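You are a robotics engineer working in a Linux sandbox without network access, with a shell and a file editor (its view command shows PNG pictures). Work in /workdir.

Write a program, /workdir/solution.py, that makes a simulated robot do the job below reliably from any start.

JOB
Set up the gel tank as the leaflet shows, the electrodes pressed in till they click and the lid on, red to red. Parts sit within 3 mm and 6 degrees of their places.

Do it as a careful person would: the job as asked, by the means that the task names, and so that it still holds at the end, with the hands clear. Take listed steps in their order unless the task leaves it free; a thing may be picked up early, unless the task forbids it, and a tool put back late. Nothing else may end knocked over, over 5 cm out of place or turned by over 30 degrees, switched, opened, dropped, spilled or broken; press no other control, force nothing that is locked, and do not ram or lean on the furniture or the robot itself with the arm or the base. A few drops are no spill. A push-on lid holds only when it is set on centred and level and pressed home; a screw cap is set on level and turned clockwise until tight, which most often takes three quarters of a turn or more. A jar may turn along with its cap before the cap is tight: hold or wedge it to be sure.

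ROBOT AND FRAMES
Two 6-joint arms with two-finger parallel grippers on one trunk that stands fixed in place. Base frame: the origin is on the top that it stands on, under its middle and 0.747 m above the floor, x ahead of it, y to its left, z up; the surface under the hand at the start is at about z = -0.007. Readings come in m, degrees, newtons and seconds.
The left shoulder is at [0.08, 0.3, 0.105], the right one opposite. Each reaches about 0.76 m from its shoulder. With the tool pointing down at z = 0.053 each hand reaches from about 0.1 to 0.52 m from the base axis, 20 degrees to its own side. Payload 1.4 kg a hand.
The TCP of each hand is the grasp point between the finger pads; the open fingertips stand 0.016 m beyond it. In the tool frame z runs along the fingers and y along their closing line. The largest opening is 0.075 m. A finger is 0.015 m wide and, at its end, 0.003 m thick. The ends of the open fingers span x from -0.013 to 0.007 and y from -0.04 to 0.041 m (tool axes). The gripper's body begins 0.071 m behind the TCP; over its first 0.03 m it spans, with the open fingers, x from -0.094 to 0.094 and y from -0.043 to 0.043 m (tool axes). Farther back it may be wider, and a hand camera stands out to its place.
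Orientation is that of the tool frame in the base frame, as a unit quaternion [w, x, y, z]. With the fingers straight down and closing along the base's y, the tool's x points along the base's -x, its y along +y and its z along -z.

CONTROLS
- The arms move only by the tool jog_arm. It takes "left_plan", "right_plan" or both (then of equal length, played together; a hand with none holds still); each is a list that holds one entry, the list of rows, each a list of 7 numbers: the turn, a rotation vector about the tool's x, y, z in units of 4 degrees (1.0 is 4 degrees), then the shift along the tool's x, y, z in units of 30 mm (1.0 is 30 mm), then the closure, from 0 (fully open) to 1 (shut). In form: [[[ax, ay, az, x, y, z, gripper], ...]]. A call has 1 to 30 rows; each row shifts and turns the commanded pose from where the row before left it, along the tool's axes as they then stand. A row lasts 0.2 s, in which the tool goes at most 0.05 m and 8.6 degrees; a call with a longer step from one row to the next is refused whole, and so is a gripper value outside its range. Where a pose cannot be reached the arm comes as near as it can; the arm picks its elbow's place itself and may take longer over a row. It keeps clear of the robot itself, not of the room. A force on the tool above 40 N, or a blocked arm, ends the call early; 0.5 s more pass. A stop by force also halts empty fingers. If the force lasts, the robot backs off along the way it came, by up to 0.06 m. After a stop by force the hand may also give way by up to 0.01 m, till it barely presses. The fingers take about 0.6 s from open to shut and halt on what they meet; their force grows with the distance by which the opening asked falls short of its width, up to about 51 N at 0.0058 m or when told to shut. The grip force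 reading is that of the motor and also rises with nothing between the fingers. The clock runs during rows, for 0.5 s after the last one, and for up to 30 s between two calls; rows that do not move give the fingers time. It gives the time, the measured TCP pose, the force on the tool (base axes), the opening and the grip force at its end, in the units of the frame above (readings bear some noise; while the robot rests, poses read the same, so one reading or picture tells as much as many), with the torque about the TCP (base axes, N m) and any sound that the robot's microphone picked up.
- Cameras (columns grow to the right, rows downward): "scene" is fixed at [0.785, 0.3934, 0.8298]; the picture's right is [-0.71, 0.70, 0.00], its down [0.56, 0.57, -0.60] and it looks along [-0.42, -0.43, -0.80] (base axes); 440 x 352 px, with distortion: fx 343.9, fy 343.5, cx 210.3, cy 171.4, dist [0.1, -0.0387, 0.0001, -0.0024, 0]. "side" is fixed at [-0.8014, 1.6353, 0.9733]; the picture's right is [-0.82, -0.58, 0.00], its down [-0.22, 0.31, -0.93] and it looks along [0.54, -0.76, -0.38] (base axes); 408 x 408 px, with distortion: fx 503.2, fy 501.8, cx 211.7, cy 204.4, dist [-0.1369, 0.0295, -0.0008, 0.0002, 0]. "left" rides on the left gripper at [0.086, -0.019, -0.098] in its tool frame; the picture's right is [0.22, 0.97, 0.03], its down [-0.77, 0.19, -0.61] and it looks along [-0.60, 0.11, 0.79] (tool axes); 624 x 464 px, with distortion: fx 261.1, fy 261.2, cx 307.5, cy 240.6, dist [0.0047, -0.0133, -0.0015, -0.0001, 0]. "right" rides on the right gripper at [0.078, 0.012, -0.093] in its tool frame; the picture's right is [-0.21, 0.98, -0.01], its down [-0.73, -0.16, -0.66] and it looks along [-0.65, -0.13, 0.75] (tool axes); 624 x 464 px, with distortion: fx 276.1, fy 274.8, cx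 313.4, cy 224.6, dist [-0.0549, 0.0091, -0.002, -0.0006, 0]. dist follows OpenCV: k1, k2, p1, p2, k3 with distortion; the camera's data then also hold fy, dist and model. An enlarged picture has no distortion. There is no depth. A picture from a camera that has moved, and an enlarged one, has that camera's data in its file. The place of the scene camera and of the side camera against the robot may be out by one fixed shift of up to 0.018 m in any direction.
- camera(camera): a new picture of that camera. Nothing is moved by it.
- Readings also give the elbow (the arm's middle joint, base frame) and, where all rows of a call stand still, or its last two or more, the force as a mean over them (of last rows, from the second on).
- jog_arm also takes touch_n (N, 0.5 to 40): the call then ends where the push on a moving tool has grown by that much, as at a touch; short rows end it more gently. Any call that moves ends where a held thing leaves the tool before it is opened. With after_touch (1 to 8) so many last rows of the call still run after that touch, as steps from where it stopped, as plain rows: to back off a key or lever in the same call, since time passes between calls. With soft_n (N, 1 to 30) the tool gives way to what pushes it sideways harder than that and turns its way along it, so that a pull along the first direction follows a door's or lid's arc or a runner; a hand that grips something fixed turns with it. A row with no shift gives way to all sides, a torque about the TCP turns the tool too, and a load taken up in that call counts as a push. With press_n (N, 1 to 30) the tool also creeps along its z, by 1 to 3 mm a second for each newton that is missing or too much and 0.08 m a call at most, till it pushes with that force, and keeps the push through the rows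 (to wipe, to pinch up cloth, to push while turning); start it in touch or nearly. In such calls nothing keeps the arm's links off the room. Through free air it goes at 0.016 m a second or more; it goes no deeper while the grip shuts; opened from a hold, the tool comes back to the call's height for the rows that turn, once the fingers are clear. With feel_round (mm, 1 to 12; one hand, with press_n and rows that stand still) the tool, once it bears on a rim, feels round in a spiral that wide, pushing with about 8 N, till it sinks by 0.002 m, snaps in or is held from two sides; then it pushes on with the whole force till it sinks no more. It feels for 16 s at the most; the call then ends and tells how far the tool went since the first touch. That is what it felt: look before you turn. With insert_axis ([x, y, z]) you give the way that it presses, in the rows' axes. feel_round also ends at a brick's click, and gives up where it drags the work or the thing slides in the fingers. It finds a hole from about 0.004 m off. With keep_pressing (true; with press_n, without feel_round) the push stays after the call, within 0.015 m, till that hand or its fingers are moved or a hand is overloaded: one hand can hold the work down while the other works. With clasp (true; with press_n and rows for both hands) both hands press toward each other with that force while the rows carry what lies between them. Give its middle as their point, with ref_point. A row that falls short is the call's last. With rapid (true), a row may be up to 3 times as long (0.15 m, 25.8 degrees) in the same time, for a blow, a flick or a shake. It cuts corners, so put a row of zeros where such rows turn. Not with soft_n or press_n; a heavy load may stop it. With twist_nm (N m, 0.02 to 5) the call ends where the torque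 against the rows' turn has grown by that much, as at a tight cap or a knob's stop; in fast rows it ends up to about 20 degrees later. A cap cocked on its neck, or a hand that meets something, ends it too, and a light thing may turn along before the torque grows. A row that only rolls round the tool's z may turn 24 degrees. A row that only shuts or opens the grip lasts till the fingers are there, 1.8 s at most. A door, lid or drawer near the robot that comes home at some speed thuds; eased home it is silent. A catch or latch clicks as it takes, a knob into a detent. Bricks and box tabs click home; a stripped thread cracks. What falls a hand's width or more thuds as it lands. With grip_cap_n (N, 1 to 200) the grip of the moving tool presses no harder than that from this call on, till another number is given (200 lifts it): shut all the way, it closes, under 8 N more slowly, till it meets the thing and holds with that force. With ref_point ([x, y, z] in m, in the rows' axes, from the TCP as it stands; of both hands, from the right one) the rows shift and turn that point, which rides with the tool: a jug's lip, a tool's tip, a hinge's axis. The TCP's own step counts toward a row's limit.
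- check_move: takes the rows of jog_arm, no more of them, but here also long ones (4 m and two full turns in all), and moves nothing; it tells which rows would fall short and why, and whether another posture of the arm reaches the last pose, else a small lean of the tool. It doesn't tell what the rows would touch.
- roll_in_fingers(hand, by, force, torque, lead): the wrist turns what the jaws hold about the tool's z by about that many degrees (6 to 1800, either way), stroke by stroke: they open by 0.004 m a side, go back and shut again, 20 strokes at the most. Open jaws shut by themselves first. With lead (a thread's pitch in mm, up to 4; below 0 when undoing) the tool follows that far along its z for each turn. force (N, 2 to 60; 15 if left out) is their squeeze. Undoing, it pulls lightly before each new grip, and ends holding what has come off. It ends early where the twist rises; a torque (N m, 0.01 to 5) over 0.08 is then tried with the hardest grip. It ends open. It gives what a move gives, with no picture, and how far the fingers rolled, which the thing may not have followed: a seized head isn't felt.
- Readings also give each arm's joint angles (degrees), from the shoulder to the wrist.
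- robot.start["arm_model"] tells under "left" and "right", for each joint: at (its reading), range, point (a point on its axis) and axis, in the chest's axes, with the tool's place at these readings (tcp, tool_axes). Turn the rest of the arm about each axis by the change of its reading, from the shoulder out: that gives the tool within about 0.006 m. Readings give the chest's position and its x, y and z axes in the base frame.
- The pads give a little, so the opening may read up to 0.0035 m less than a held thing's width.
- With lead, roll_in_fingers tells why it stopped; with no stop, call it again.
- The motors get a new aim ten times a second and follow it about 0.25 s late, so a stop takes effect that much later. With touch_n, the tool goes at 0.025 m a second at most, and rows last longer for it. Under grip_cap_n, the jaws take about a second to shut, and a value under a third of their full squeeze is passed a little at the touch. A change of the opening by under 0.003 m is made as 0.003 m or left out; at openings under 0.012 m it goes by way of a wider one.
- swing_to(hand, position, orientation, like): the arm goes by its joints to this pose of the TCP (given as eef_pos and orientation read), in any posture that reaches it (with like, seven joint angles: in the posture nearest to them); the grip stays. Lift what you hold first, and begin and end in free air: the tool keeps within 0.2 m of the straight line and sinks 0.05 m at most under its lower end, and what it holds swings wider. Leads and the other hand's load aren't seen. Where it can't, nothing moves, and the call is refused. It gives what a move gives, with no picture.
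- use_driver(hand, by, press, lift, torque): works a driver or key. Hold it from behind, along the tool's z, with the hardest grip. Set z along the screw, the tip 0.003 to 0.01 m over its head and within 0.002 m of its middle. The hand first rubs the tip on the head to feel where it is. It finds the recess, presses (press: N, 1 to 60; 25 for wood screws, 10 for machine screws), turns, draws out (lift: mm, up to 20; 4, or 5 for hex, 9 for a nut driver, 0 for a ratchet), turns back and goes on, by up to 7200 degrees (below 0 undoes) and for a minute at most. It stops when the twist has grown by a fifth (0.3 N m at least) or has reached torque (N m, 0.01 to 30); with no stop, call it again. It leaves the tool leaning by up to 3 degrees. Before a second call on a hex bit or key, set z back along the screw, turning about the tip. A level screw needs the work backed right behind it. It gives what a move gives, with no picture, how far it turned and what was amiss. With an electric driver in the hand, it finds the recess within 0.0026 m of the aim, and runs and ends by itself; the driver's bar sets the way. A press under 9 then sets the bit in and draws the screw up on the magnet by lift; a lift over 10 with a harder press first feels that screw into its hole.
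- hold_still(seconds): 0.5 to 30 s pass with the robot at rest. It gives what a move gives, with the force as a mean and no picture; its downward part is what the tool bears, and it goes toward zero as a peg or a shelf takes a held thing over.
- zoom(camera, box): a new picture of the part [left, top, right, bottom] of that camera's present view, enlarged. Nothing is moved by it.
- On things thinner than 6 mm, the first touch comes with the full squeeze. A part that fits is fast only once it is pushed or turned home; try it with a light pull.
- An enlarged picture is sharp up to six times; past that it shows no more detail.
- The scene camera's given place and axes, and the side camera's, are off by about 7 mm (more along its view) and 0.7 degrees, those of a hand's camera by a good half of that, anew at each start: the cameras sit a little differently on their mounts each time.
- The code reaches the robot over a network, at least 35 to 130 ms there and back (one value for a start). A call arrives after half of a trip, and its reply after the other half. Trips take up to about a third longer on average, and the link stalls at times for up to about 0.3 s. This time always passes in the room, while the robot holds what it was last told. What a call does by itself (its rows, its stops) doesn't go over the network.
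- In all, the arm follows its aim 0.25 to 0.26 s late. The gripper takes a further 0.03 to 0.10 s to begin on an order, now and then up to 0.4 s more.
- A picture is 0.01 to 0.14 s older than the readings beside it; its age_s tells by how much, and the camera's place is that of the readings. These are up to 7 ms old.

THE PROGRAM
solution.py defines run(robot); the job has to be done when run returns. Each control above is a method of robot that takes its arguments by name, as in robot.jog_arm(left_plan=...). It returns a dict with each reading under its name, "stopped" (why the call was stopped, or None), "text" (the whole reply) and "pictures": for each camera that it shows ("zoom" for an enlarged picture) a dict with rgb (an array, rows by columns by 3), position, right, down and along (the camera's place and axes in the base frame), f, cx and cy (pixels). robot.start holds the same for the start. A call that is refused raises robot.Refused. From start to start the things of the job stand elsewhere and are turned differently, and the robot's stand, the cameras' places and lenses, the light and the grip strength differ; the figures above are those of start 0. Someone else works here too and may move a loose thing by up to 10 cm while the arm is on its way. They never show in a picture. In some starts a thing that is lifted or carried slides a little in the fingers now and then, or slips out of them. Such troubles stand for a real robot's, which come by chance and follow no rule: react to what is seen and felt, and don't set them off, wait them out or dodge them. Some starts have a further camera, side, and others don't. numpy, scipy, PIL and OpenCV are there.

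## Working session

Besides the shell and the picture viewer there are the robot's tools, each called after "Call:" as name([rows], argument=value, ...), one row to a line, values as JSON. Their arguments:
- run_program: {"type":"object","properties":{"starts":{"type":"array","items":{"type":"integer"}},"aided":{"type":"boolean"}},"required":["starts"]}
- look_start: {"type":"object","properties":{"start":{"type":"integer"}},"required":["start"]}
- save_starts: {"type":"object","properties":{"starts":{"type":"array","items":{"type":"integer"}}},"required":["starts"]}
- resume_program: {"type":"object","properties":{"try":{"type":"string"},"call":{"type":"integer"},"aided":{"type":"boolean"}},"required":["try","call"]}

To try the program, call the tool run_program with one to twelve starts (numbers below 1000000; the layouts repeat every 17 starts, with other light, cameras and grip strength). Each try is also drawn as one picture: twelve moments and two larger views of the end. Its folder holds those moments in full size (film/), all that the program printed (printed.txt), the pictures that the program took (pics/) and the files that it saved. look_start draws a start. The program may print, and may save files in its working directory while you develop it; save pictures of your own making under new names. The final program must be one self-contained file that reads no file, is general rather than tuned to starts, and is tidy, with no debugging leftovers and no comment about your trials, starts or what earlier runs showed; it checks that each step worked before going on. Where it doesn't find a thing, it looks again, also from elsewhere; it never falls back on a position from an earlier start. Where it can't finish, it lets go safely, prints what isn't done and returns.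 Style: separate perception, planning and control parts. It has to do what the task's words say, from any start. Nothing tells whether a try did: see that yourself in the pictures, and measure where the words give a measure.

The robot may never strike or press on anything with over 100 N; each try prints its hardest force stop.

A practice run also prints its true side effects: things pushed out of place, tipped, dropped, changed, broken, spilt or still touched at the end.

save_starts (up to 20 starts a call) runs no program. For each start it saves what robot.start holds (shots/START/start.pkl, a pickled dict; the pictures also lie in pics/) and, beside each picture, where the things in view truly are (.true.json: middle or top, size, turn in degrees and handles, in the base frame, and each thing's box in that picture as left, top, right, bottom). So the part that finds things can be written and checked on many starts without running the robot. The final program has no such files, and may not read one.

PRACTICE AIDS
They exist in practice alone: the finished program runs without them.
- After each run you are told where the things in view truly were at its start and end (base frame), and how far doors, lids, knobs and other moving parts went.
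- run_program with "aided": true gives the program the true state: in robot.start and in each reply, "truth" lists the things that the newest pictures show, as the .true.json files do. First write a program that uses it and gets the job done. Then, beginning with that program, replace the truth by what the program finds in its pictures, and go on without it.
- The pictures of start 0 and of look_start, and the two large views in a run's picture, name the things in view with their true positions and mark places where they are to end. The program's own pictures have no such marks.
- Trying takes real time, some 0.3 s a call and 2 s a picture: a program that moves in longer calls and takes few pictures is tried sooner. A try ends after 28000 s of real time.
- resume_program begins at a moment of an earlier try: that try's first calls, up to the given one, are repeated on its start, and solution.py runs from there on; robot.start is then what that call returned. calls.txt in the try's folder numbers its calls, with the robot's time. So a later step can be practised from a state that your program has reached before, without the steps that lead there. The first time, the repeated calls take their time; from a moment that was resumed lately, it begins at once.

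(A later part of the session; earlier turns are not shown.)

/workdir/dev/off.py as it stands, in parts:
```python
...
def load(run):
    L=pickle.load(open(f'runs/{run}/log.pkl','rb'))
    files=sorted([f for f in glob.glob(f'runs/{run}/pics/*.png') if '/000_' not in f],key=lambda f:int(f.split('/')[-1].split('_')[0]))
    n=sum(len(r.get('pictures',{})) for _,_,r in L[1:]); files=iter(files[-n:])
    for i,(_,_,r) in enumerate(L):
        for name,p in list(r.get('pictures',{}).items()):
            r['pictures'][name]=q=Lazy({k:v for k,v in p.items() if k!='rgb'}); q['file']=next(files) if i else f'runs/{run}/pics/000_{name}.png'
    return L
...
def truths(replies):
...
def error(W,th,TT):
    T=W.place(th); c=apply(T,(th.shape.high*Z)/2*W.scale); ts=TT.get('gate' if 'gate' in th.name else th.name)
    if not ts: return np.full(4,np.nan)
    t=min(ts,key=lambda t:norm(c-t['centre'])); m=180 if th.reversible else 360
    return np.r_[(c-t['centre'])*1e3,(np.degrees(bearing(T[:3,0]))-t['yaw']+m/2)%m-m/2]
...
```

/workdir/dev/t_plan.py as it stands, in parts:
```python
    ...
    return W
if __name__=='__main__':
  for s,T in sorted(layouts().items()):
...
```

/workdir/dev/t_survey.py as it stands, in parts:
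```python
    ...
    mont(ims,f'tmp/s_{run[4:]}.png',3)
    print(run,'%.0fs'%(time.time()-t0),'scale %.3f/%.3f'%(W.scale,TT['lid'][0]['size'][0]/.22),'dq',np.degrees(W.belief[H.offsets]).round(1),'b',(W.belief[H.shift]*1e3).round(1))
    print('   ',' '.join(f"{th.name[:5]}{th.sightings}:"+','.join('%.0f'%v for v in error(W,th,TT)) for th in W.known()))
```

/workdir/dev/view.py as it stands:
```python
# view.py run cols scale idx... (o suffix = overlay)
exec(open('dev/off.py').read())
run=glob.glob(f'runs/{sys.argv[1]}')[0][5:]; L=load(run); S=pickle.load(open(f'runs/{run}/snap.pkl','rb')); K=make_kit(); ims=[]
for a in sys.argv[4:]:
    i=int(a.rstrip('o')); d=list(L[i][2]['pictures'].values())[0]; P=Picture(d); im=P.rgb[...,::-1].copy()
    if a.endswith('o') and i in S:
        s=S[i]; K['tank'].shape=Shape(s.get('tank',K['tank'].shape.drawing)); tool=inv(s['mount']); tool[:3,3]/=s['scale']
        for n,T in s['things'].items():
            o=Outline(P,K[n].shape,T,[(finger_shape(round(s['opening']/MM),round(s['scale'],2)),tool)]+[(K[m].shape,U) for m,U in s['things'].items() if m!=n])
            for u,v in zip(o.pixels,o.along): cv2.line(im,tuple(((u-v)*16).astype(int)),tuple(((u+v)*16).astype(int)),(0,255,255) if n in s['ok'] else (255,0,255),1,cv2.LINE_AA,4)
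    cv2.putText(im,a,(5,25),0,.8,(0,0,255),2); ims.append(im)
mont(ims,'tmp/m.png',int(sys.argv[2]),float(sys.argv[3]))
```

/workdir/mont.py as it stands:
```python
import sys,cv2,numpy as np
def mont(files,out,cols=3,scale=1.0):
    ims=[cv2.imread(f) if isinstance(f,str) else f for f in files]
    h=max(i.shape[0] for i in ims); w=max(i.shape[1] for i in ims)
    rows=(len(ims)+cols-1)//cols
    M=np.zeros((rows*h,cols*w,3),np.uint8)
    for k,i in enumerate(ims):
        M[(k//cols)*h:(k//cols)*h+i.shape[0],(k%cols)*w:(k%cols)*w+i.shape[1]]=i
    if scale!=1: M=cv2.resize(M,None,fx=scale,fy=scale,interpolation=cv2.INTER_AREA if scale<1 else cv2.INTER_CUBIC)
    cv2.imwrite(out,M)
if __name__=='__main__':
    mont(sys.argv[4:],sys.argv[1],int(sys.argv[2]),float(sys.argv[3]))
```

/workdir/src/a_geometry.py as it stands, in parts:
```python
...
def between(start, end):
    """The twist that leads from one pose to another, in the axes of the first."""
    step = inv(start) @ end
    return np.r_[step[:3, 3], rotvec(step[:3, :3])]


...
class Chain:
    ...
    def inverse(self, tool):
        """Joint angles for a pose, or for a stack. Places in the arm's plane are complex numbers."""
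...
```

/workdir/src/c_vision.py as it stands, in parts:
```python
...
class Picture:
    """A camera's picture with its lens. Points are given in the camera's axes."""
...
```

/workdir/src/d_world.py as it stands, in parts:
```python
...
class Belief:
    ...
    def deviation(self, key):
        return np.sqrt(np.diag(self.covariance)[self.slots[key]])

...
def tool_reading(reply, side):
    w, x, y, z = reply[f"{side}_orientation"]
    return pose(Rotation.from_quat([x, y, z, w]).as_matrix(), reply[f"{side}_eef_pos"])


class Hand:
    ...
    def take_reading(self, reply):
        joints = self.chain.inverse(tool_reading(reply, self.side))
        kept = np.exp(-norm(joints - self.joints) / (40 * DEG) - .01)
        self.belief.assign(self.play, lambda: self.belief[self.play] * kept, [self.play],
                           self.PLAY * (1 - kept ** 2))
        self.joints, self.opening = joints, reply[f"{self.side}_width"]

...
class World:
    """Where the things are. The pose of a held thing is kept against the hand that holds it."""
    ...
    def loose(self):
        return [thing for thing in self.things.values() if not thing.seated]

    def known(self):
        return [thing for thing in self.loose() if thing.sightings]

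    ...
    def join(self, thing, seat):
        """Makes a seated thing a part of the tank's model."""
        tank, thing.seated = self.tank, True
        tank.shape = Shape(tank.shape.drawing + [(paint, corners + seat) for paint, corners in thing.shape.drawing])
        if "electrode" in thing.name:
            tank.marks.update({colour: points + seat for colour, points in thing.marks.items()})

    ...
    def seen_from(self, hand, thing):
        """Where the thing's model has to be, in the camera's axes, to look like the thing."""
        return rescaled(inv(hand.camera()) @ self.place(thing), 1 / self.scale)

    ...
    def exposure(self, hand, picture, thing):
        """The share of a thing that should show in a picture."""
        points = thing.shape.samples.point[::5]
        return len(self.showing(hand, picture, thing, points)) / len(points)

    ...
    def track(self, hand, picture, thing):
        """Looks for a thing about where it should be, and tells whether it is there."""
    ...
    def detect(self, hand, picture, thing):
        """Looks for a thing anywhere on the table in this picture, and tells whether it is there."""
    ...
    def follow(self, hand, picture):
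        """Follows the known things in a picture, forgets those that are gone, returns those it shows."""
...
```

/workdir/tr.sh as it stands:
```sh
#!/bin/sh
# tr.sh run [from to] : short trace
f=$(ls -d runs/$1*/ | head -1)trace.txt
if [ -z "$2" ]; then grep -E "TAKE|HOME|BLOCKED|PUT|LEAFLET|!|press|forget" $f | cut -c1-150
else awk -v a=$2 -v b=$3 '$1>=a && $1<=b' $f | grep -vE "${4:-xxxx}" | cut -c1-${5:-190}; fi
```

View /workdir/tmp/m.png

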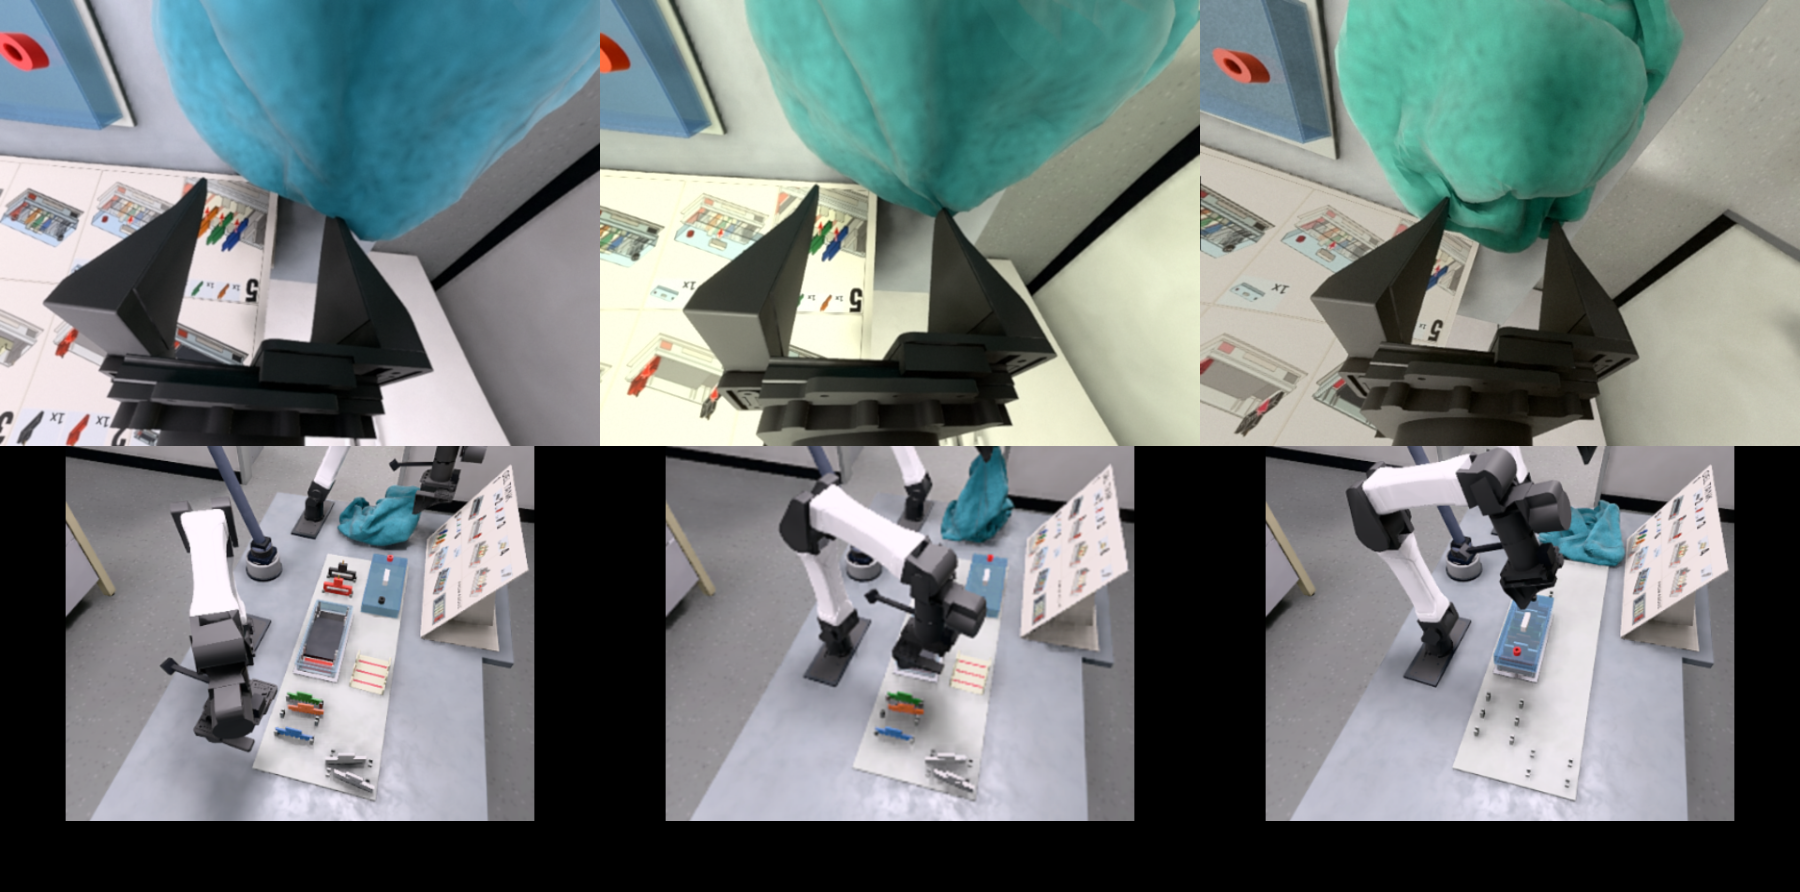

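```bash
cd /workdir; export OMP_NUM_THREADS=1; python3 -c "
import cv2,glob
from mont import mont
mont([cv2.imread(f'shots/{s}/pics/000_left.png')[:330,100:560] for s in range(18)],'tmp/m2.png',9,.42)"
python3 - <<'EOF'
exec(open('dev/off.py').read())
ims=[]
for r in (35,37,38):
    L=load(f'013_start{r}'); c=[l for l in L if l[0]=='camera'][-15:]
    ims+=[list(c[k][2]['pictures'].values())[0]['rgb'][...,::-1] for k in (0,1,5,6)]
mont(ims,'tmp/m.png',4,.75)
EOF
```

```text
(no output)
```

View /workdir/tmp/m2.png

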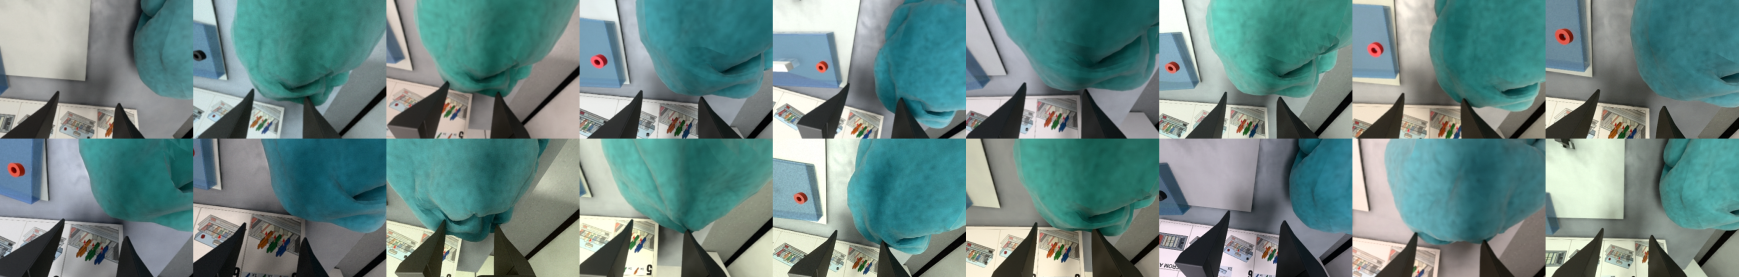

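View /workdir/tmp/m.png

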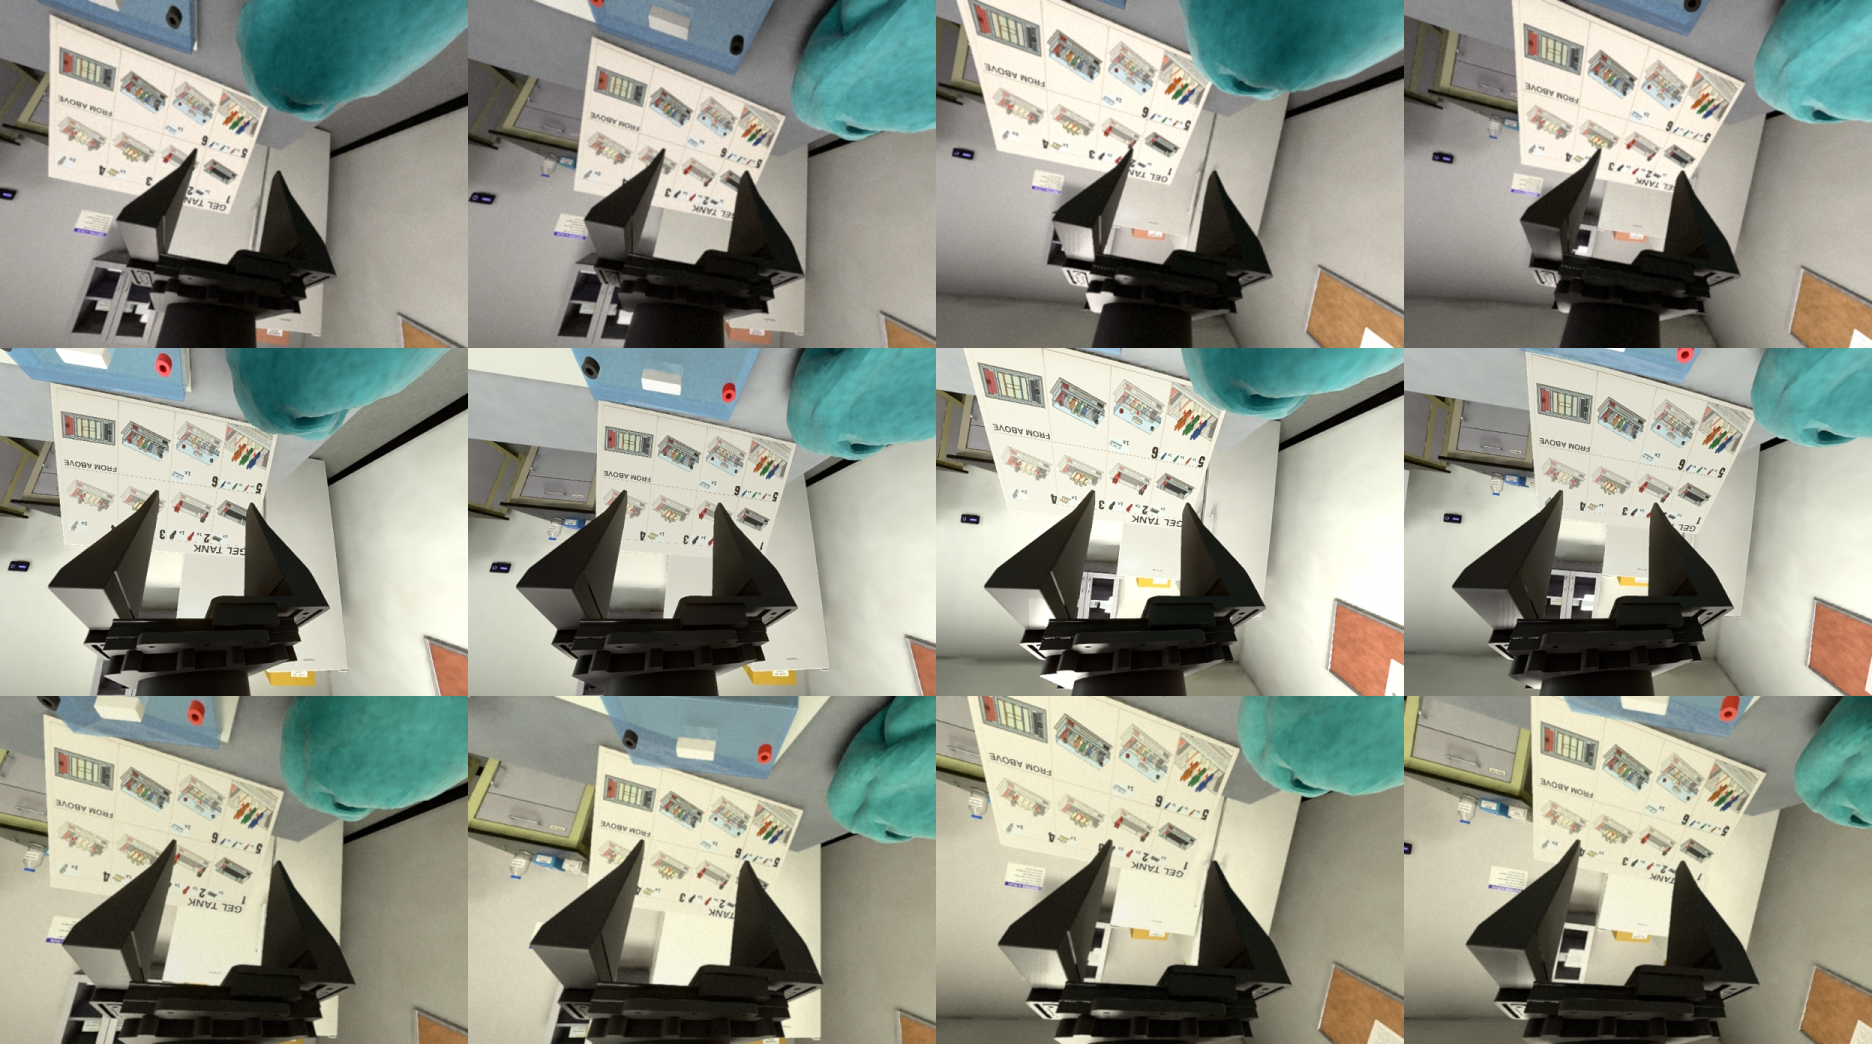

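```bash
cd /workdir; export OMP_NUM_THREADS=1; for r in 34 36 39 45 46; do echo == $r; ./tr.sh 013_start$r | grep -E "BLOCKED|!|forget|PUT|TAKE lid|TAKE tray" | cut -c1-90; awk '/HOME/{n=substr($3,1,3); c=0; printf "%s: ",n; next} /look|zoom/{ if(n!="" && c<2){c++; for(i=4;i<=NF;i++) if(substr($i,1,3)==n) printf "%s ", (n=="red"?$(i+1):$i)}} END{print ""}' runs/013_start$r/trace.txt; done
```

```text
== 34
22   forget tray 1 [ 529. -173.   11.]
26   forget green comb 1 [ 327. -246.   11.]
46   forget tray 2 [ 549. -183.   -1.]
56 PUT red electrode [ 324. -194.    2.] 97
146 TAKE tray right lean -18 open 17 [ 549. -182.   -1.]
177 BLOCKED tray [ 3.7 -1.5 22.  -0.3 -0.4 -0.1] scale 0.925
190 BLOCKED tray [ 2.4 -2.  22.2 -0.7 -0.5 -0.2] scale 0.925
395 TAKE lid left lean -18 open 27 [431.  18.   2.]
red: e+0.45/71(2.2,1.1) e+0.51/105(1.7,0.7) bla: black+0.48/88(1.5,0.8) black+0.58/135(1.0,0.6) tra: tray+0.55/231(0.5,0.4) tray+0.65/345(0.4,0.3) fir: first+0.51/70(2.2,1.1) first+0.52/72(0.8,0.8) sec: secon+0.52/76(2.1,0.5) secon+0.49/86(0.9,0.2) blu: blue+0.52/59(2.6,1.6) blue+0.44/93(1.1,0.2) gre: green+0.44/61(1.0,1.2) green+0.46/107(1.7,0.8) ora: orang+0.44/58(2.1,0.9) orang+0.42/98(0.8,0.3) lid: lid+0.64/80(2.0,0.3) lid+0.64/104(0.7,0.2) 
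== 36
112 TAKE tray right lean 0 open 17 [ 429. -316.   -2.]
339 TAKE lid right lean -12 open 62 [379.  33.  -1.]
358 PUT lid [ 387. -230.   -2.] 89
366 TAKE lid right lean 0 open 27 [ 386. -230.   -2.]
red: e+0.50/88(1.3,0.8) e+0.53/128(1.2,0.5) bla: black+0.57/88(0.9,0.5) black+0.56/116(0.8,0.4) tra: tray+0.59/247(0.9,0.3) tray+0.64/343(1.0,0.3) fir: first+0.46/88(1.5,1.4) first+0.63/96(0.9,1.2) sec: secon+0.50/87(1.5,2.0) secon+0.52/100(0.7,1.3) blu: blue+0.39/60(2.5,1.9) blue+0.37/84(1.0,1.9) gre: green+0.40/61(2.3,2.2) green+0.38/85(1.7,1.4) ora: orang+0.41/55(2.6,1.2) orang+0.41/79(1.1,1.7) lid: lid+0.72/90(0.9,0.3) lid+0.69/111(0.4,0.4) 
== 39
28   forget second gate 2 [ 445. -474.    5.]
119 TAKE tray right lean 6 open 17 [ 497. -220.    4.]
137   forget tank 18 [ 296. -171.    7.]
345 TAKE lid right lean 12 open 27 [428.  30.   7.]
red: e+0.44/83(2.4,0.5) e+0.47/112(1.4,0.5) bla: black+0.46/67(0.9,1.0) black+0.60/94(1.0,1.1) tra: tray+0.61/274(1.6,0.3) tray+0.67/359(0.5,0.1) fir: first+0.49/80(1.2,0.4) first+0.43/82(0.7,0.2) sec: secon+0.51/82(0.7,1.0) secon+0.57/83(0.5,0.7) blu: blue+0.41/48(2.0,1.9) blue+0.56/68(0.8,0.9) gre: green+0.45/47(2.1,1.8) green+0.47/65(0.9,1.3) ora: orang+0.39/48(1.4,0.8) orang+0.63/69(1.4,0.3) lid: lid+0.74/104(1.7,0.4) lid+0.73/115(0.2,0.2) 
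== 45
134 TAKE tray right lean 0 open 17 [ 388. -391.   -3.]
198   forget first gate 15 [ 239. -160.   22.]
259   forget first gate 1 [514. -87.   6.]
287   forget first gate 1 [523. -77.   1.]
red: e-0.41/76 e+0.46/110(0.8,0.8) bla: black+0.52/65(2.8,1.4) black+0.51/94(0.7,0.8) tra: tray+0.57/246(1.3,0.5) tray+0.54/325(0.8,0.6) fir: first-0.44/70(1.8,1.4) first-0.43/68(0.6,0.5) 
== 46
21   forget green comb 1 [ 295. -395.    5.]
111 TAKE tray right lean 0 open 17 [ 394. -275.    2.]
118   forget tray 15 [ 395. -275.    2.]
118   ! take Setback("the tray isn't where it was")
123 TAKE tray right lean 0 open 17 [ 384. -344.    2.]
351 TAKE lid right lean -12 open 28 [363.  28.   1.]
red: e+0.48/80(1.5,1.2) e+0.51/130(1.0,0.6) bla: black+0.50/77(1.5,1.3) black+0.58/121(1.0,0.9) tra: tray+0.61/228(1.0,0.3) tray+0.66/320(0.8,0.5) fir: first+0.47/73(0.5,1.0) first+0.60/84(0.8,0.2) sec: secon+0.51/76(1.6,1.0) secon+0.55/83(1.0,0.4) blu: blue+0.45/44(1.5,1.2) blue+0.48/65(1.2,0.9) gre: green+0.41/45(3.9,2.1) green+0.40/68(1.2,0.9) ora: orang+0.36/42(3.7,2.2) orang+0.39/67(0.9,1.9) lid: lid+0.68/98(1.0,0.5) lid+0.65/116(0.1,0.3) 
```

```bash
cd /workdir; export OMP_NUM_THREADS=1; ./tr.sh 013_start34 1 70 "found|zoom|grip" 165 | grep -vE "^(4[4-9]|5[0-5]|5[7-9]|6[0-2])" ; ./tr.sh 013_start34 158 204 "xxx" 120; python3 dev/view.py 013_start45 2 .9 197o 198
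```

```text
1   move l 10 [397. 297. 250.] err [ 1.9  0.1 -0.4 -0.2  0.1 -0.1] f [-0.5, 0.4, -0.8]  
2   move r 11 [ 399. -296.  250.] err [-1.5 -0.4 -1.9  0.1  0.2 -0.1] f [-0.5, 0.0, -1.5]  
3   move l 10 [280. 300. 250.] err [-0.1  0.4  2.8  0.1 -0.5  0.1] f [0.9, 0.8, 0.9]  
4   move r 15 [ 250. -100.  140.] err [ 2.7  0.6  4.1  0.6 -0.8 -0.3] f [-0.4, -1.5, 0.2]  
5    look r 
12   move r 15 [421. -57. 139.] err [ 0.2  2.3 -1.8 -0.1  0.1  0.3] f [-1.9, -0.4, -1.3]  
13    look r first-0.32/18 secon-0.32/18 lid+0.65/131(14.6,0.7)
15   move r 15 [ 293. -186.  153.] err [ 0.6 -2.5 -0.7 -0.4  0.3  0.1] f [-2.2, -0.5, -0.7]  
16    look r first-0.31/78 secon-0.31/78 red e-0.11/108 black-0.21/102 tank-0.29/186 tray-0.20/99 lid-0.11/90 green-0.07/53 orang-0.05/60
21   move r 10 [ 414. -194.  153.] err [-1.4 -1.1  1.4 -0.1 -0.2  0.1] f [-2.1, -0.9, -0.4]  
22   forget tray 1 [ 529. -173.   11.]
22    look r tray-0.23/132 lid-0.22/81 blue-0.23/36 green-0.06/29 first+0.62/92(4.4,1.0)
25   move r 11 [ 296. -323.  152.] err [ 1.7 -1.4 -0.9 -0.1 -0.2  0.1] f [0.5, 0.9, -1.3]  
26   forget green comb 1 [ 327. -246.   11.]
26    look r black-0.24/100 green-0.49/38(7.2,0.4) tank-0.24/243 tray+0.52/84(9.4,0.4) blue+0.39/51(6.1,1.3) orang+0.46/50(4.4,0.8) first+0.52/48(2.0,1.1) secon-0.39
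28   move r 10 [ 415. -324.  149.] err [-1.2  0.6  0.7 -0.2  0.3 -0.1] f [-0.7, 0.5, -0.7]  
29    look r secon+0.48/63(2.1,2.5) tray-0.56/163(2.1,0.3) blue+0.50/17(4.7,1.8) first+0.55/75(1.2,1.1)
30   move r 10 [ 296. -453.  148.] err [ 3.5 -1.9  0.2 -0.  -0.4 -0.1] f [1.6, -0.8, -0.1]  
31    look r blue+0.45/74(3.3,0.6) green+0.40/35(13.3,6.0) first+0.49/47(5.6,1.6) secon+0.51/51(1.7,1.3)
32   move r 10 [ 415. -453.  147.] err [-2.3 -0.7  2.2 -0.1  0.4  0.3] f [-2.7, 0.3, 0.0]  
33    look r black-0.34/10 first-0.42/79(8.0,1.6) secon+0.61/83(2.5,1.1)
34   move r 15 [ 280. -300.  250.] err [ 3.8 -0.7  0.1  0.1 -0.5 -0.2] f [0.2, -0.6, 0.8]  
35   move l 14 [296.  67. 147.] err [-4.4  0.9  0.5 -0.2  0.1 -0.1] f [-2.2, 1.9, -2.6]  
36    look l tank+0.56/203(8.3,2.9) lid+0.56/82(8.4,1.0) red e+0.60/95(1.9,0.8) black+0.63/71(0.8,0.5) green-0.38/18 secon+0.54/64(3.3,1.5)
37   move l 12 [350. 250. 230.] err [1.3 0.8 1.2 0.2 0.2 0.1] f [0.7, -0.6, 0.5]  
38 LEAFLET ['blue', 'green', 'orange']
38 TAKE red electrode right lean -18 open 23 [269. 111.  10.]
39   move l 6 [280. 300. 250.] err [ 0.7  0.3 -0.2  0.1 -0.5  0.1] f [0.8, -0.6, 0.1]  
40   move r 20 [268.  70. 122.] err [-3.6 -1.5  0.5  0.1 -0.1  0. ] f [-1.2, -1.4, -1.0]  
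41    look r tank-0.22/191 tray-0.21/92 lid-0.11/63 red e+0.66/104(8.6,0.5) black+0.63/100(7.7,0.4) green-0.24/33 orang-0.22/69 first+0.60/51(8.2,5.0) secon+0.52/63(
43   move r 4 [264. 114. 120.] err [-0.4  3.6  0.5  0.3 -0.2 -0.1] f [-1.0, -2.3, -2.0]  
56   in hand [ 0.4  0.8 -0.3 -0.5 -0.1 -0.5]
56 PUT red electrode [ 324. -194.    2.] 97
64   move r 4 [ 319. -196.   83.] err [ 0.7  0.8 -1.6  0.1 -0.2 -0. ] f [-0.4, -1.1, -1.2]  
64 TAKE red electrode right lean 0 open 23 [ 324. -195.    5.]
65   move r 8 [ 327. -235.  116.] err [-1.8 -1.3  1.1 -0.1  0.4 -0.2] f [-2.0, 0.9, -0.5]  
66    look r tank+0.56/217(1.4,0.5) lid+0.63/64(2.1,0.4) red e+0.64/104(3.2,0.5) blue+0.43/69(1.5,0.1) green+0.44/59(0.4,1.1) orang+0.51/72(1.3,0.8) first+0.57/61(0.
68   move r 4 [ 325. -194.  117.] err [-1.  -0.5  1.9  0.1  0.2 -0.4] f [-0.8, -0.8, -0.8]  
69   move r 3 [ 325. -194.   83.] err [-0.8  0.2  0.4 -0.2  0.3  0.1] f [0.7, 0.5, 1.5]  
70    look r tank+0.59/230(2.3,0.3) lid+0.58/72(0.6,0.2) red e+0.68/84(0.7,0.4) blue+0.57/91(1.2,0.4) green+0.54/55(1.4,0.8) orang+0.45/95(0.3,0.6) first+0.60/71(0.4
158   move r 1 [ 502. -181.   57.] err [-0.5 -1.1  1.2 -0.1 -0.1  0. ] f [-1.5, -0.3, -1.0]  
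159   move r 1 [ 502. -181.   57.] err [ 0.7  0.8  1.7 -0.  -0.2  0. ] f [-2.4, -0.8, -0.2]  
160   move r 5 [ 502. -181.   39.] err [-0.2 -1.4  0.5  0.1  0.  -0. ] f [0.7, 1.1, 0.2]  
161   move r 1 [ 502. -181.   39.] err [ 1.6  1.2  0.2 -0.1 -0.2  0.1] f [1.6, -0.1, -0.1]  
162   move r 1 [ 502. -181.   39.] err [ 1.1 -0.3 -0.1  0.2 -0.  -0.2] f [0.3, -0.6, -0.2]  
163   grip 0.0024 51.0 [ 502.9 -181.    38.7] f [0.8, 0.4, 0.7] 
164   move r 4 [ 503. -181.   69.] err [-1.2  0.3  0.2  0.   0.3  0. ] f [-2.2, -0.3, -0.2]  
165    look r tray+0.68/225(2.0,0.9) lid-0.09/107
166    zoom r tray+0.65/313(0.2,0.4)
166   in hand [-1.5  0.1 -0.8  0.2 -0.  -0.6]
167   move r 21 [265. -81. 141.] err [-1.5 -0.4 -1.3 -0.1  0.4  0.2] f [0.4, 0.8, 1.3]  
168    look r tank+0.49/136(3.8,0.8) tray+0.63/236(0.2,0.2) lid+0.60/84(4.3,0.8)
169    zoom r tray+0.63/328(0.2,0.3)
170    look r tank+0.49/139(0.2,0.3) tray+0.63/234(0.1,0.1) lid+0.59/84(2.5,0.5)
171    zoom r tank+0.47/169(0.9,0.2)
172   move r 1 [266. -80. 141.] err [-1.9 -1.3 -0.6 -0.1  0.1 -0. ] f [-1.5, -0.8, -0.6]  
173   move r 4 [266. -80.  97.] err [ 1.5 -0.3 -1.5  0.3  0.3 -0. ] f [-0.3, 0.6, 0.4]  
174   move r 1 [266. -80.  97.] err [-0.3 -0.4 -1.6 -0.1  0.3 -0. ] f [-0.7, 0.3, -1.0]  
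175    look r tank+0.50/142(1.0,0.2) tray+0.67/243(0.4,0.1) lid+0.54/98(2.0,0.2)
176    zoom r tray+0.69/298(0.1,0.1) tank+0.48/164(0.1,0.2)
177   move r 4 [266. -80.  82.] err [ 0.8  3.6  6.6  0.5 -0.3 -0.1] f [-0.3, 0.9, 4.6]  
177 BLOCKED tray [ 3.7 -1.5 22.  -0.3 -0.4 -0.1] scale 0.925
179   move r 1 [267. -76.  97.] err [ 0.1  0.1  0.7 -0.1  0.1  0. ] f [0.4, -1.2, -1.4]  
180    look r tank+0.48/147(0.3,0.2) tray+0.66/247(0.4,0.2) lid+0.57/97(1.6,0.1)
181    zoom r tray+0.64/343(0.4,0.1)
182   move r 1 [265. -79.  97.] err [ 0.5 -0.4  1.3  0.  -0.2  0.1] f [0.0, -0.4, 0.5]  
183    look r tank+0.48/143(0.4,0.1) tray+0.66/246(0.3,0.1) lid+0.58/96(1.1,0.1)
184    zoom r tray+0.69/304(0.2,0.1) tank+0.50/161(0.3,0.2)
185   move r 1 [265. -79.  96.] err [ 0.3  0.7  0.8  0.4 -0.1 -0. ] f [0.0, 0.4, 0.4]  
186   move r 1 [265. -79.  96.] err [-1.2 -0.2 -0.7 -0.1  0.4  0.1] f [-0.4, -1.4, -1.5]  
187   move r 1 [265. -79.  96.] err [ 0.5  0.2 -0.5 -0.   0.  -0.2] f [0.8, -0.2, 0.1]  
188    look r tank+0.49/145(0.6,0.2) tray+0.66/246(0.2,0.1) lid+0.59/97(1.1,0.1)
189    zoom r tray+0.68/301(0.1,0.1) tank+0.46/168(0.3,0.2)
190   move r 4 [265. -79.  82.] err [ 1.4  0.9  6.6  0.6 -0.6 -0.2] f [-1.8, 0.7, 2.9]  
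190 BLOCKED tray [ 2.4 -2.  22.2 -0.7 -0.5 -0.2] scale 0.925
192   move r 2 [266. -77.  97.] err [ 0.4  1.1  1.4  0.3 -0.1  0.2] f [1.4, 1.0, -1.1]  
193    look r tank+0.47/149(0.8,0.2) tray+0.65/246(0.3,0.2) lid+0.57/94(1.6,0.2)
194    zoom r tray+0.63/345(0.5,0.1)
195   move r 1 [266. -82.  97.] err [ 0.9  0.5  0.8  0.1 -0.4  0.1] f [-0.4, 0.6, -0.7]  
196    look r tank+0.51/139(1.3,0.0) tray+0.66/245(0.3,0.1) lid+0.59/94(1.8,0.1)
197    zoom r tray+0.68/302(0.1,0.1) tank+0.47/163(0.3,0.2)
198   move r 1 [266. -82.  96.] err [ 0.9  0.2 -0.1 -0.   0.   0.1] f [-0.9, 0.4, 0.0]  
199   move r 1 [266. -82.  96.] err [-0.8 -0.9 -2.3 -0.2  0.2 -0. ] f [1.9, 1.2, -0.2]  
200   move r 1 [266. -82.  96.] err [-0.8 -0.3  0.3 -0.2  0.3 -0. ] f [-0.9, -0.4, -1.5]  
201   move r 1 [266. -82.  96.] err [-0.5 -0.6  0.1 -0.2  0.1 -0.1] f [0.4, -0.1, 0.1]  
202    look r tank+0.50/143(1.1,0.1) tray+0.66/245(0.2,0.1) lid+0.60/95(0.9,0.1)
203    zoom r tray+0.68/301(0.1,0.1) tank+0.50/167(0.3,0.2)
204   move r 1 [266. -82.  96.] err [-0.3 -0.3 -0.8 -0.2 -0.1  0.3] f [0.8, 0.5, -0.3]  
```

View /workdir/tmp/m.png

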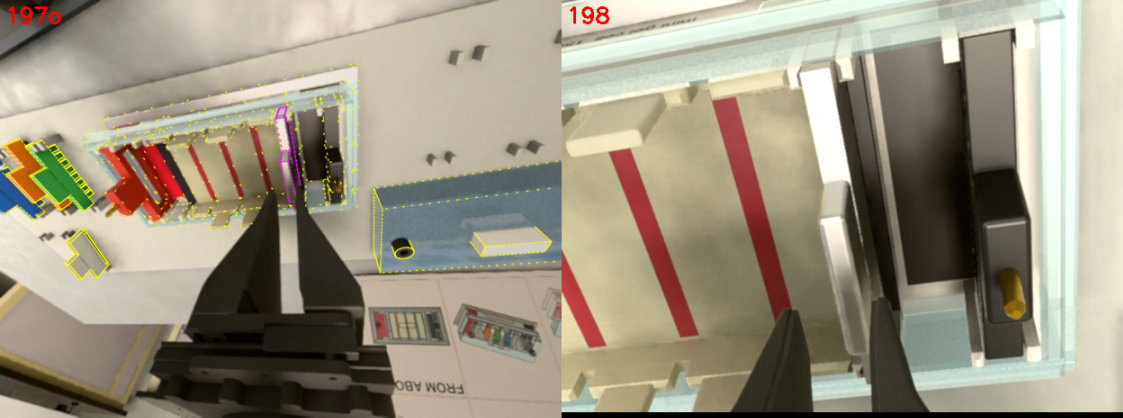

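```bash
cd /workdir; export OMP_NUM_THREADS=1; cat > dev/replay.py <<'EOF'
# replay.py RUN upto [-q]: run perception on logged pictures
exec(open('dev/off.py').read())
def replay(run,upto,verbose=True):
    L=load(run); W=World(L[0][2]); TT=truths([l[2] for l in L[:40]]); bad=0; good=0
    def st(h): return f"s{W.scale:.3f}±{W.belief.deviation('scale')[0]:.3f} t{W.table*1e3:.1f}±{W.belief.deviation('table')[0]*1e3:.1f} dq{np.degrees(W.belief[h.offsets]).round(1)}±{np.degrees(W.belief.deviation(h.offsets))[3:].round(1)} m{(between(h.read_mount,W.belief[h.mount])*1e3)[:3].round(1)}"
    if verbose: print('true scale %.3f'%(TT['lid'][0]['size'][0]/.22), st(W.hands['right']))
    for i,(n,k,r) in enumerate(L[:upto]):
        if n=='jog_arm': W.hands[list(k)[0][:-5]].take_reading(r)
        if n=='camera':
            h=W.hands[k['camera']]; P=Picture(r['pictures'][h.side]); exp={t for t in W.known() if W.exposure(h,P,t)>.7 and norm(W.seen_from(h,t)[:3,3])<.36}; seen=W.follow(h,P); bad+=len(exp-seen); good+=len(seen)
            if verbose: print(i,h.side,'seen',[t.name[:5] for t in seen],'missed',[t.name[:5] for t in exp-seen],st(h))
            Zs=[Picture(l[2]['pictures']['zoom'],P.white) for l in itertools.takewhile(lambda l:l[0]=='zoom',L[i+1:])]
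            for t in sorted(W.loose(),key=lambda t:t.sightings):
                if t.sightings<2 and t not in seen and W.detect(h,P,t):
                    zs=[z for z in Zs if W.exposure(h,z,t)>.5]; ok=zs and W.track(h,max(zs,key=lambda z:z.focal[0]*W.exposure(h,z,t)**3),t)
                    if verbose: print('    found',t.name,ok,error(W,t,TT).round(0),st(h))
    print(run,'seen',good,'missed',bad,'scale %.3f/%.3f'%(W.scale,TT['lid'][0]['size'][0]/.22),' '.join(f"{th.name[:3]}{th.sightings}:"+','.join('%.0f'%v for v in error(W,th,TT)) for th in W.known()))
    return W
if __name__=='__main__':
    for r in sorted(glob.glob('runs/'+sys.argv[1])):
        up=int(sys.argv[2]) or min([int(l.split()[0]) for l in open(r+'/trace.txt') if ' 230.]' in l]+[60])
        replay(r[5:],up,'-q' not in sys.argv)
EOF
python3 dev/replay.py 013_start34 27; python3 - <<'EOF'
exec(open('dev/off.py').read())
S=pickle.load(open('runs/013_start34/snap.pkl','rb')); L=load('013_start34'); W=World(L[0][2]); h=W.hands['right']
for i in (41,66,175,380):
    s=S[min(k for k in S if k>=i)]; print(i,s['side'],np.degrees(h.chain.inverse(s['tool'])-s['joints']).round(1),(between(h.read_mount,s['mount'])*1e3).round(1))
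EOF
```

```text
true scale 0.936 s0.970±0.040 t0.0±7.0 dq[0. 0. 0. 0. 0. 0.]±[3.5 2.5 2.5] m[ 5.5 -4.  -0.2]
5 right seen [] missed [] s0.970±0.040 t0.0±7.0 dq[0. 0. 0. 0. 0. 0.]±[3.5 2.5 2.5] m[ 5.5 -4.  -0.2]
    found tank True [ 3.  2. -2. -2.] s0.937±0.023 t-1.3±5.4 dq[ 0.  -0.1 -0.2 -6.4 -0.1  0.1]±[0.8 0.5 2.4] m[ 5.5 -4.  -0.2]
    found lid True [ 2. -3.  2. -1.] s0.930±0.022 t0.2±5.3 dq[ 0.1 -0.1 -0.2 -6.4 -0.1 -0.2]±[0.8 0.5 2.3] m[ 5.5 -4.  -0.2]
    found red electrode True [ 6.  2.  1. -1.] s0.936±0.022 t-1.0±5.2 dq[ 0.  -0.1 -0.2 -6.4 -0.1 -0.3]±[0.8 0.5 2.3] m[ 5.5 -4.  -0.2]
    found black electrode True [ 9.  3.  1. -1.] s0.936±0.021 t-1.3±5.2 dq[ 0.  -0.1 -0.2 -6.4 -0.1 -0.3]±[0.8 0.5 2.2] m[ 5.5 -4.  -0.2]
    found green comb True [ 0.  1.  1. -1.] s0.936±0.021 t-1.1±5.1 dq[ 0.  -0.1 -0.2 -6.4 -0.2 -0.9]±[0.8 0.5 2.1] m[ 5.4 -4.  -0.2]
    found orange comb True [0. 3. 1. 0.] s0.936±0.021 t-1.1±5.0 dq[ 0.1 -0.1 -0.2 -6.4 -0.3 -1.3]±[0.8 0.5 2. ] m[ 5.4 -4.  -0.2]
13 right seen ['lid'] missed [] s0.877±0.006 t12.9±2.7 dq[-0.   0.6 -0.2 -7.2 -0.1 -2.1]±[0.7 0.3 0.4] m[ 5.4 -4.  -0.2]
    found tray True [-22.  13.  16.   0.] s0.877±0.006 t12.8±2.6 dq[-0.   0.6 -0.2 -7.2 -0.1 -2.1]±[0.7 0.3 0.4] m[ 5.4 -4.  -0.2]
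16 right seen [] missed ['green', 'orang', 'tank'] s0.877±0.006 t12.8±2.6 dq[-0.   0.6 -0.2 -7.2 -0.1 -2.1]±[0.7 0.3 0.4] m[ 5.4 -4.  -0.2]
    found blue comb True [-4. 10. 13.  0.] s0.878±0.006 t13.0±2.6 dq[ 0.   0.5 -0.2 -7.2 -0.2 -2.1]±[0.7 0.3 0.4] m[ 5.4 -4.1 -0.2]
    found first gate True [-11.  14.  13.   0.] s0.877±0.006 t13.1±2.6 dq[ 0.1  0.5 -0.2 -7.2 -0.2 -2.1]±[0.7 0.3 0.4] m[ 5.4 -4.1 -0.2]
    found tank True [-5. -4. 11.  0.] s0.877±0.005 t13.0±2.6 dq[ 0.1  0.6 -0.2 -7.2 -0.3 -2.1]±[0.7 0.2 0.4] m[ 5.4 -4.1 -0.2]
    found orange comb True [-5.  7. 14.  1.] s0.877±0.005 t13.2±2.6 dq[ 0.1  0.6 -0.2 -7.2 -0.3 -2.1]±[0.7 0.2 0.4] m[ 5.4 -4.1 -0.2]
22 right seen ['first'] missed ['tray'] s0.883±0.005 t12.1±2.6 dq[ 0.1  0.8 -0.3 -7.3 -0.3 -2. ]±[0.7 0.2 0.3] m[ 5.4 -4.1 -0.2]
    found tray True [-16.   4.  15.   0.] s0.883±0.005 t12.1±2.6 dq[ 0.1  0.8 -0.3 -7.3 -0.3 -2. ]±[0.7 0.2 0.3] m[ 5.4 -4.1 -0.2]
    found second gate True [-8.  9. 12. -0.] s0.884±0.005 t11.7±2.5 dq[ 0.1  0.8 -0.3 -7.3 -0.3 -2. ]±[0.7 0.2 0.3] m[ 5.4 -4.1 -0.2]
26 right seen ['orang', 'blue ', 'first', 'tray'] missed ['green', 'secon'] s0.895±0.005 t8.9±2.5 dq[ 0.   0.2  0.  -6.5 -0.8 -2.3]±[0.7 0.2 0.3] m[ 5.3 -4.9 -0.1]
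    found green comb True [-4.  4. 11.  0.] s0.895±0.005 t8.7±2.5 dq[ 0.   0.2  0.  -6.5 -0.8 -2.3]±[0.7 0.2 0.3] m[ 5.3 -4.9 -0.1]
013_start34 seen 6 missed 6 scale 0.895/0.936 tan1:-4,-4,7,0 tra2:-14,4,11,0 lid2:-14,0,11,1 red1:-8,-6,10,1 bla1:-8,-8,10,1 blu2:-2,6,8,1 gre1:-4,4,11,0 ora2:-4,4,10,1 fir3:-7,9,8,1 sec1:-7,7,10,-0
41 right [ 2.8 -2.4  2.8 -5.2 -0.4  1.2] [  5.5  -5.6   0.  -11.7  -3.3   8.9]
66 right [ 1.  -5.6  5.8 -6.4 -0.9 -1.5] [  5.3  -5.6   0.1 -11.4  -2.9   8.1]
175 right [ 3.5 -4.6  3.7 -6.4  0.2  2.1] [ 5.  -5.3 -0.2 -8.1 -1.6  2.7]
380 right [ 2.4 -4.3  4.5 -6.3 -0.8  0.9] [ 4.8 -5.4 -0.1 -8.5 -1.4 -0.3]
```

```bash
cd /workdir; export OMP_NUM_THREADS=1; python3 dev/view.py 013_start34 3 1 5o 13o 16o; python3 - <<'EOF'
exec(open('dev/off.py').read())
L=load('013_start34')
for i in (5,13,16,22):
    p=L[i][2]['pictures']['right']; print(i,p['age_s'],L[i-1][2]['right_eef_pos'],L[i][2].get('right_eef_pos'),(between(tool_reading(L[i-1][2],'right')@World(L[0][2]).hands['right'].read_mount,Picture(p).place)*1e3).round(1),[ (t['centre'],t['yaw']) for t in L[i][2]['truth'] if 'lid' in t['name']])
EOF
python3 dev/replay.py '013_*' 0 -q | cut -c1-230
```

```text
5 0.044 [0.2527, -0.0994, 0.1441] None [-0.   0.2  0.2 -1.3  2.  -0.7] [([0.432, 0.017, 0.026], -93.0)]
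13 0.052 [0.4257, -0.0689, 0.1308] None [-0.2  0.4 -0.1 -0.5  1.  -0.3] [([0.432, 0.017, 0.026], -93.0)]
16 0.049 [0.2947, -0.2001, 0.1533] None [ 0.1  0.1  0.4 -0.9  0.7  1.1] [([0.432, 0.017, 0.026], -93.0)]
22 0.053 [0.4131, -0.2033, 0.1519] None [0.3 0.4 0.1 0.8 0.9 0.3] [([0.432, 0.017, 0.026], -93.0)]
013_start34 seen 19 missed 7 scale 0.904/0.936 tan2:-2,-0,5,0 tra2:-9,5,9,0 lid3:-7,-1,9,1 red2:-2,-5,8,1 bla2:-2,-7,8,1 blu4:-0,7,7,0 gre2:-1,5,7,-0 ora2:-1,5,8,1 fir5:-3,8,6,0 sec5:-4,7,7,-0
013_start35 seen 21 missed 2 scale 0.953/0.955 tan5:0,-0,-2,0 tra6:-0,-0,-1,-0 lid4:-0,1,-0,1 red2:-1,1,0,-0 bla2:-2,1,-0,0 blu3:2,-1,-1,1 gre3:2,-1,0,1 ora2:2,-1,0,1 fir2:3,0,-1,1 sec2:2,1,-1,1
013_start36 seen 25 missed 2 scale 0.956/0.955 tan4:1,1,-2,-0 tra7:2,1,-1,-0 lid2:1,3,0,1 red2:1,2,1,0 bla2:0,2,2,-0 blu4:3,0,1,0 gre3:3,0,1,-0 ora2:2,1,1,0 fir5:3,1,-1,0 sec4:3,-1,-2,1
013_start37 seen 29 missed 0 scale 0.999/1.000 tan3:1,-1,-2,-0 tra4:1,-1,-1,0 lid3:2,0,-1,-0 red2:1,-0,0,-0 bla2:1,1,-0,-0 blu6:1,-2,0,-0 gre4:1,-2,0,1 ora3:1,-2,0,-0 fir6:1,-2,-1,0 sec6:1,-2,-1,-1
013_start38 seen 37 missed 3 scale 0.985/0.986 tan6:2,1,-2,-1 tra8:1,-0,-1,0 lid4:3,1,1,0 red3:3,1,2,-1 bla2:3,1,2,-0 blu5:1,-0,-1,-0 gre6:1,0,-1,0 ora4:1,-0,-1,-1 fir5:1,-0,-2,-1 sec4:0,-0,-1,-0
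013_start39 seen 48 missed 4 scale 0.947/0.945 tan8:1,0,-2,-0 tra8:1,0,-1,-0 lid4:2,3,-0,0 red3:0,2,1,1 bla3:1,2,1,-0 blu6:1,-0,-0,-0 gre8:1,-0,-0,-0 ora6:1,-0,-0,-0 fir10:2,-1,-2,0
013_start45 seen 30 missed 2 scale 0.954/0.955 tan5:1,-1,-2,0 tra7:0,-1,-1,0 lid2:0,1,-0,0 red4:1,-0,1,0 bla2:0,1,1,0 blu3:1,-1,1,0 gre3:0,-1,1,0 ora2:-0,-1,1,0 fir6:1,-2,-2,0 sec6:1,-1,-1,0
013_start46 seen 30 missed 4 scale 0.972/0.973 tan6:-1,-0,0,-1 tra7:-1,-1,2,-0 lid3:-1,-1,1,-0 red2:0,0,2,-1 bla2:0,0,3,-1 blu6:-0,-1,2,-0 gre2:0,-1,2,-1 ora3:0,-1,1,0 fir5:-1,-1,2,0 sec4:0,-1,2,-0
```

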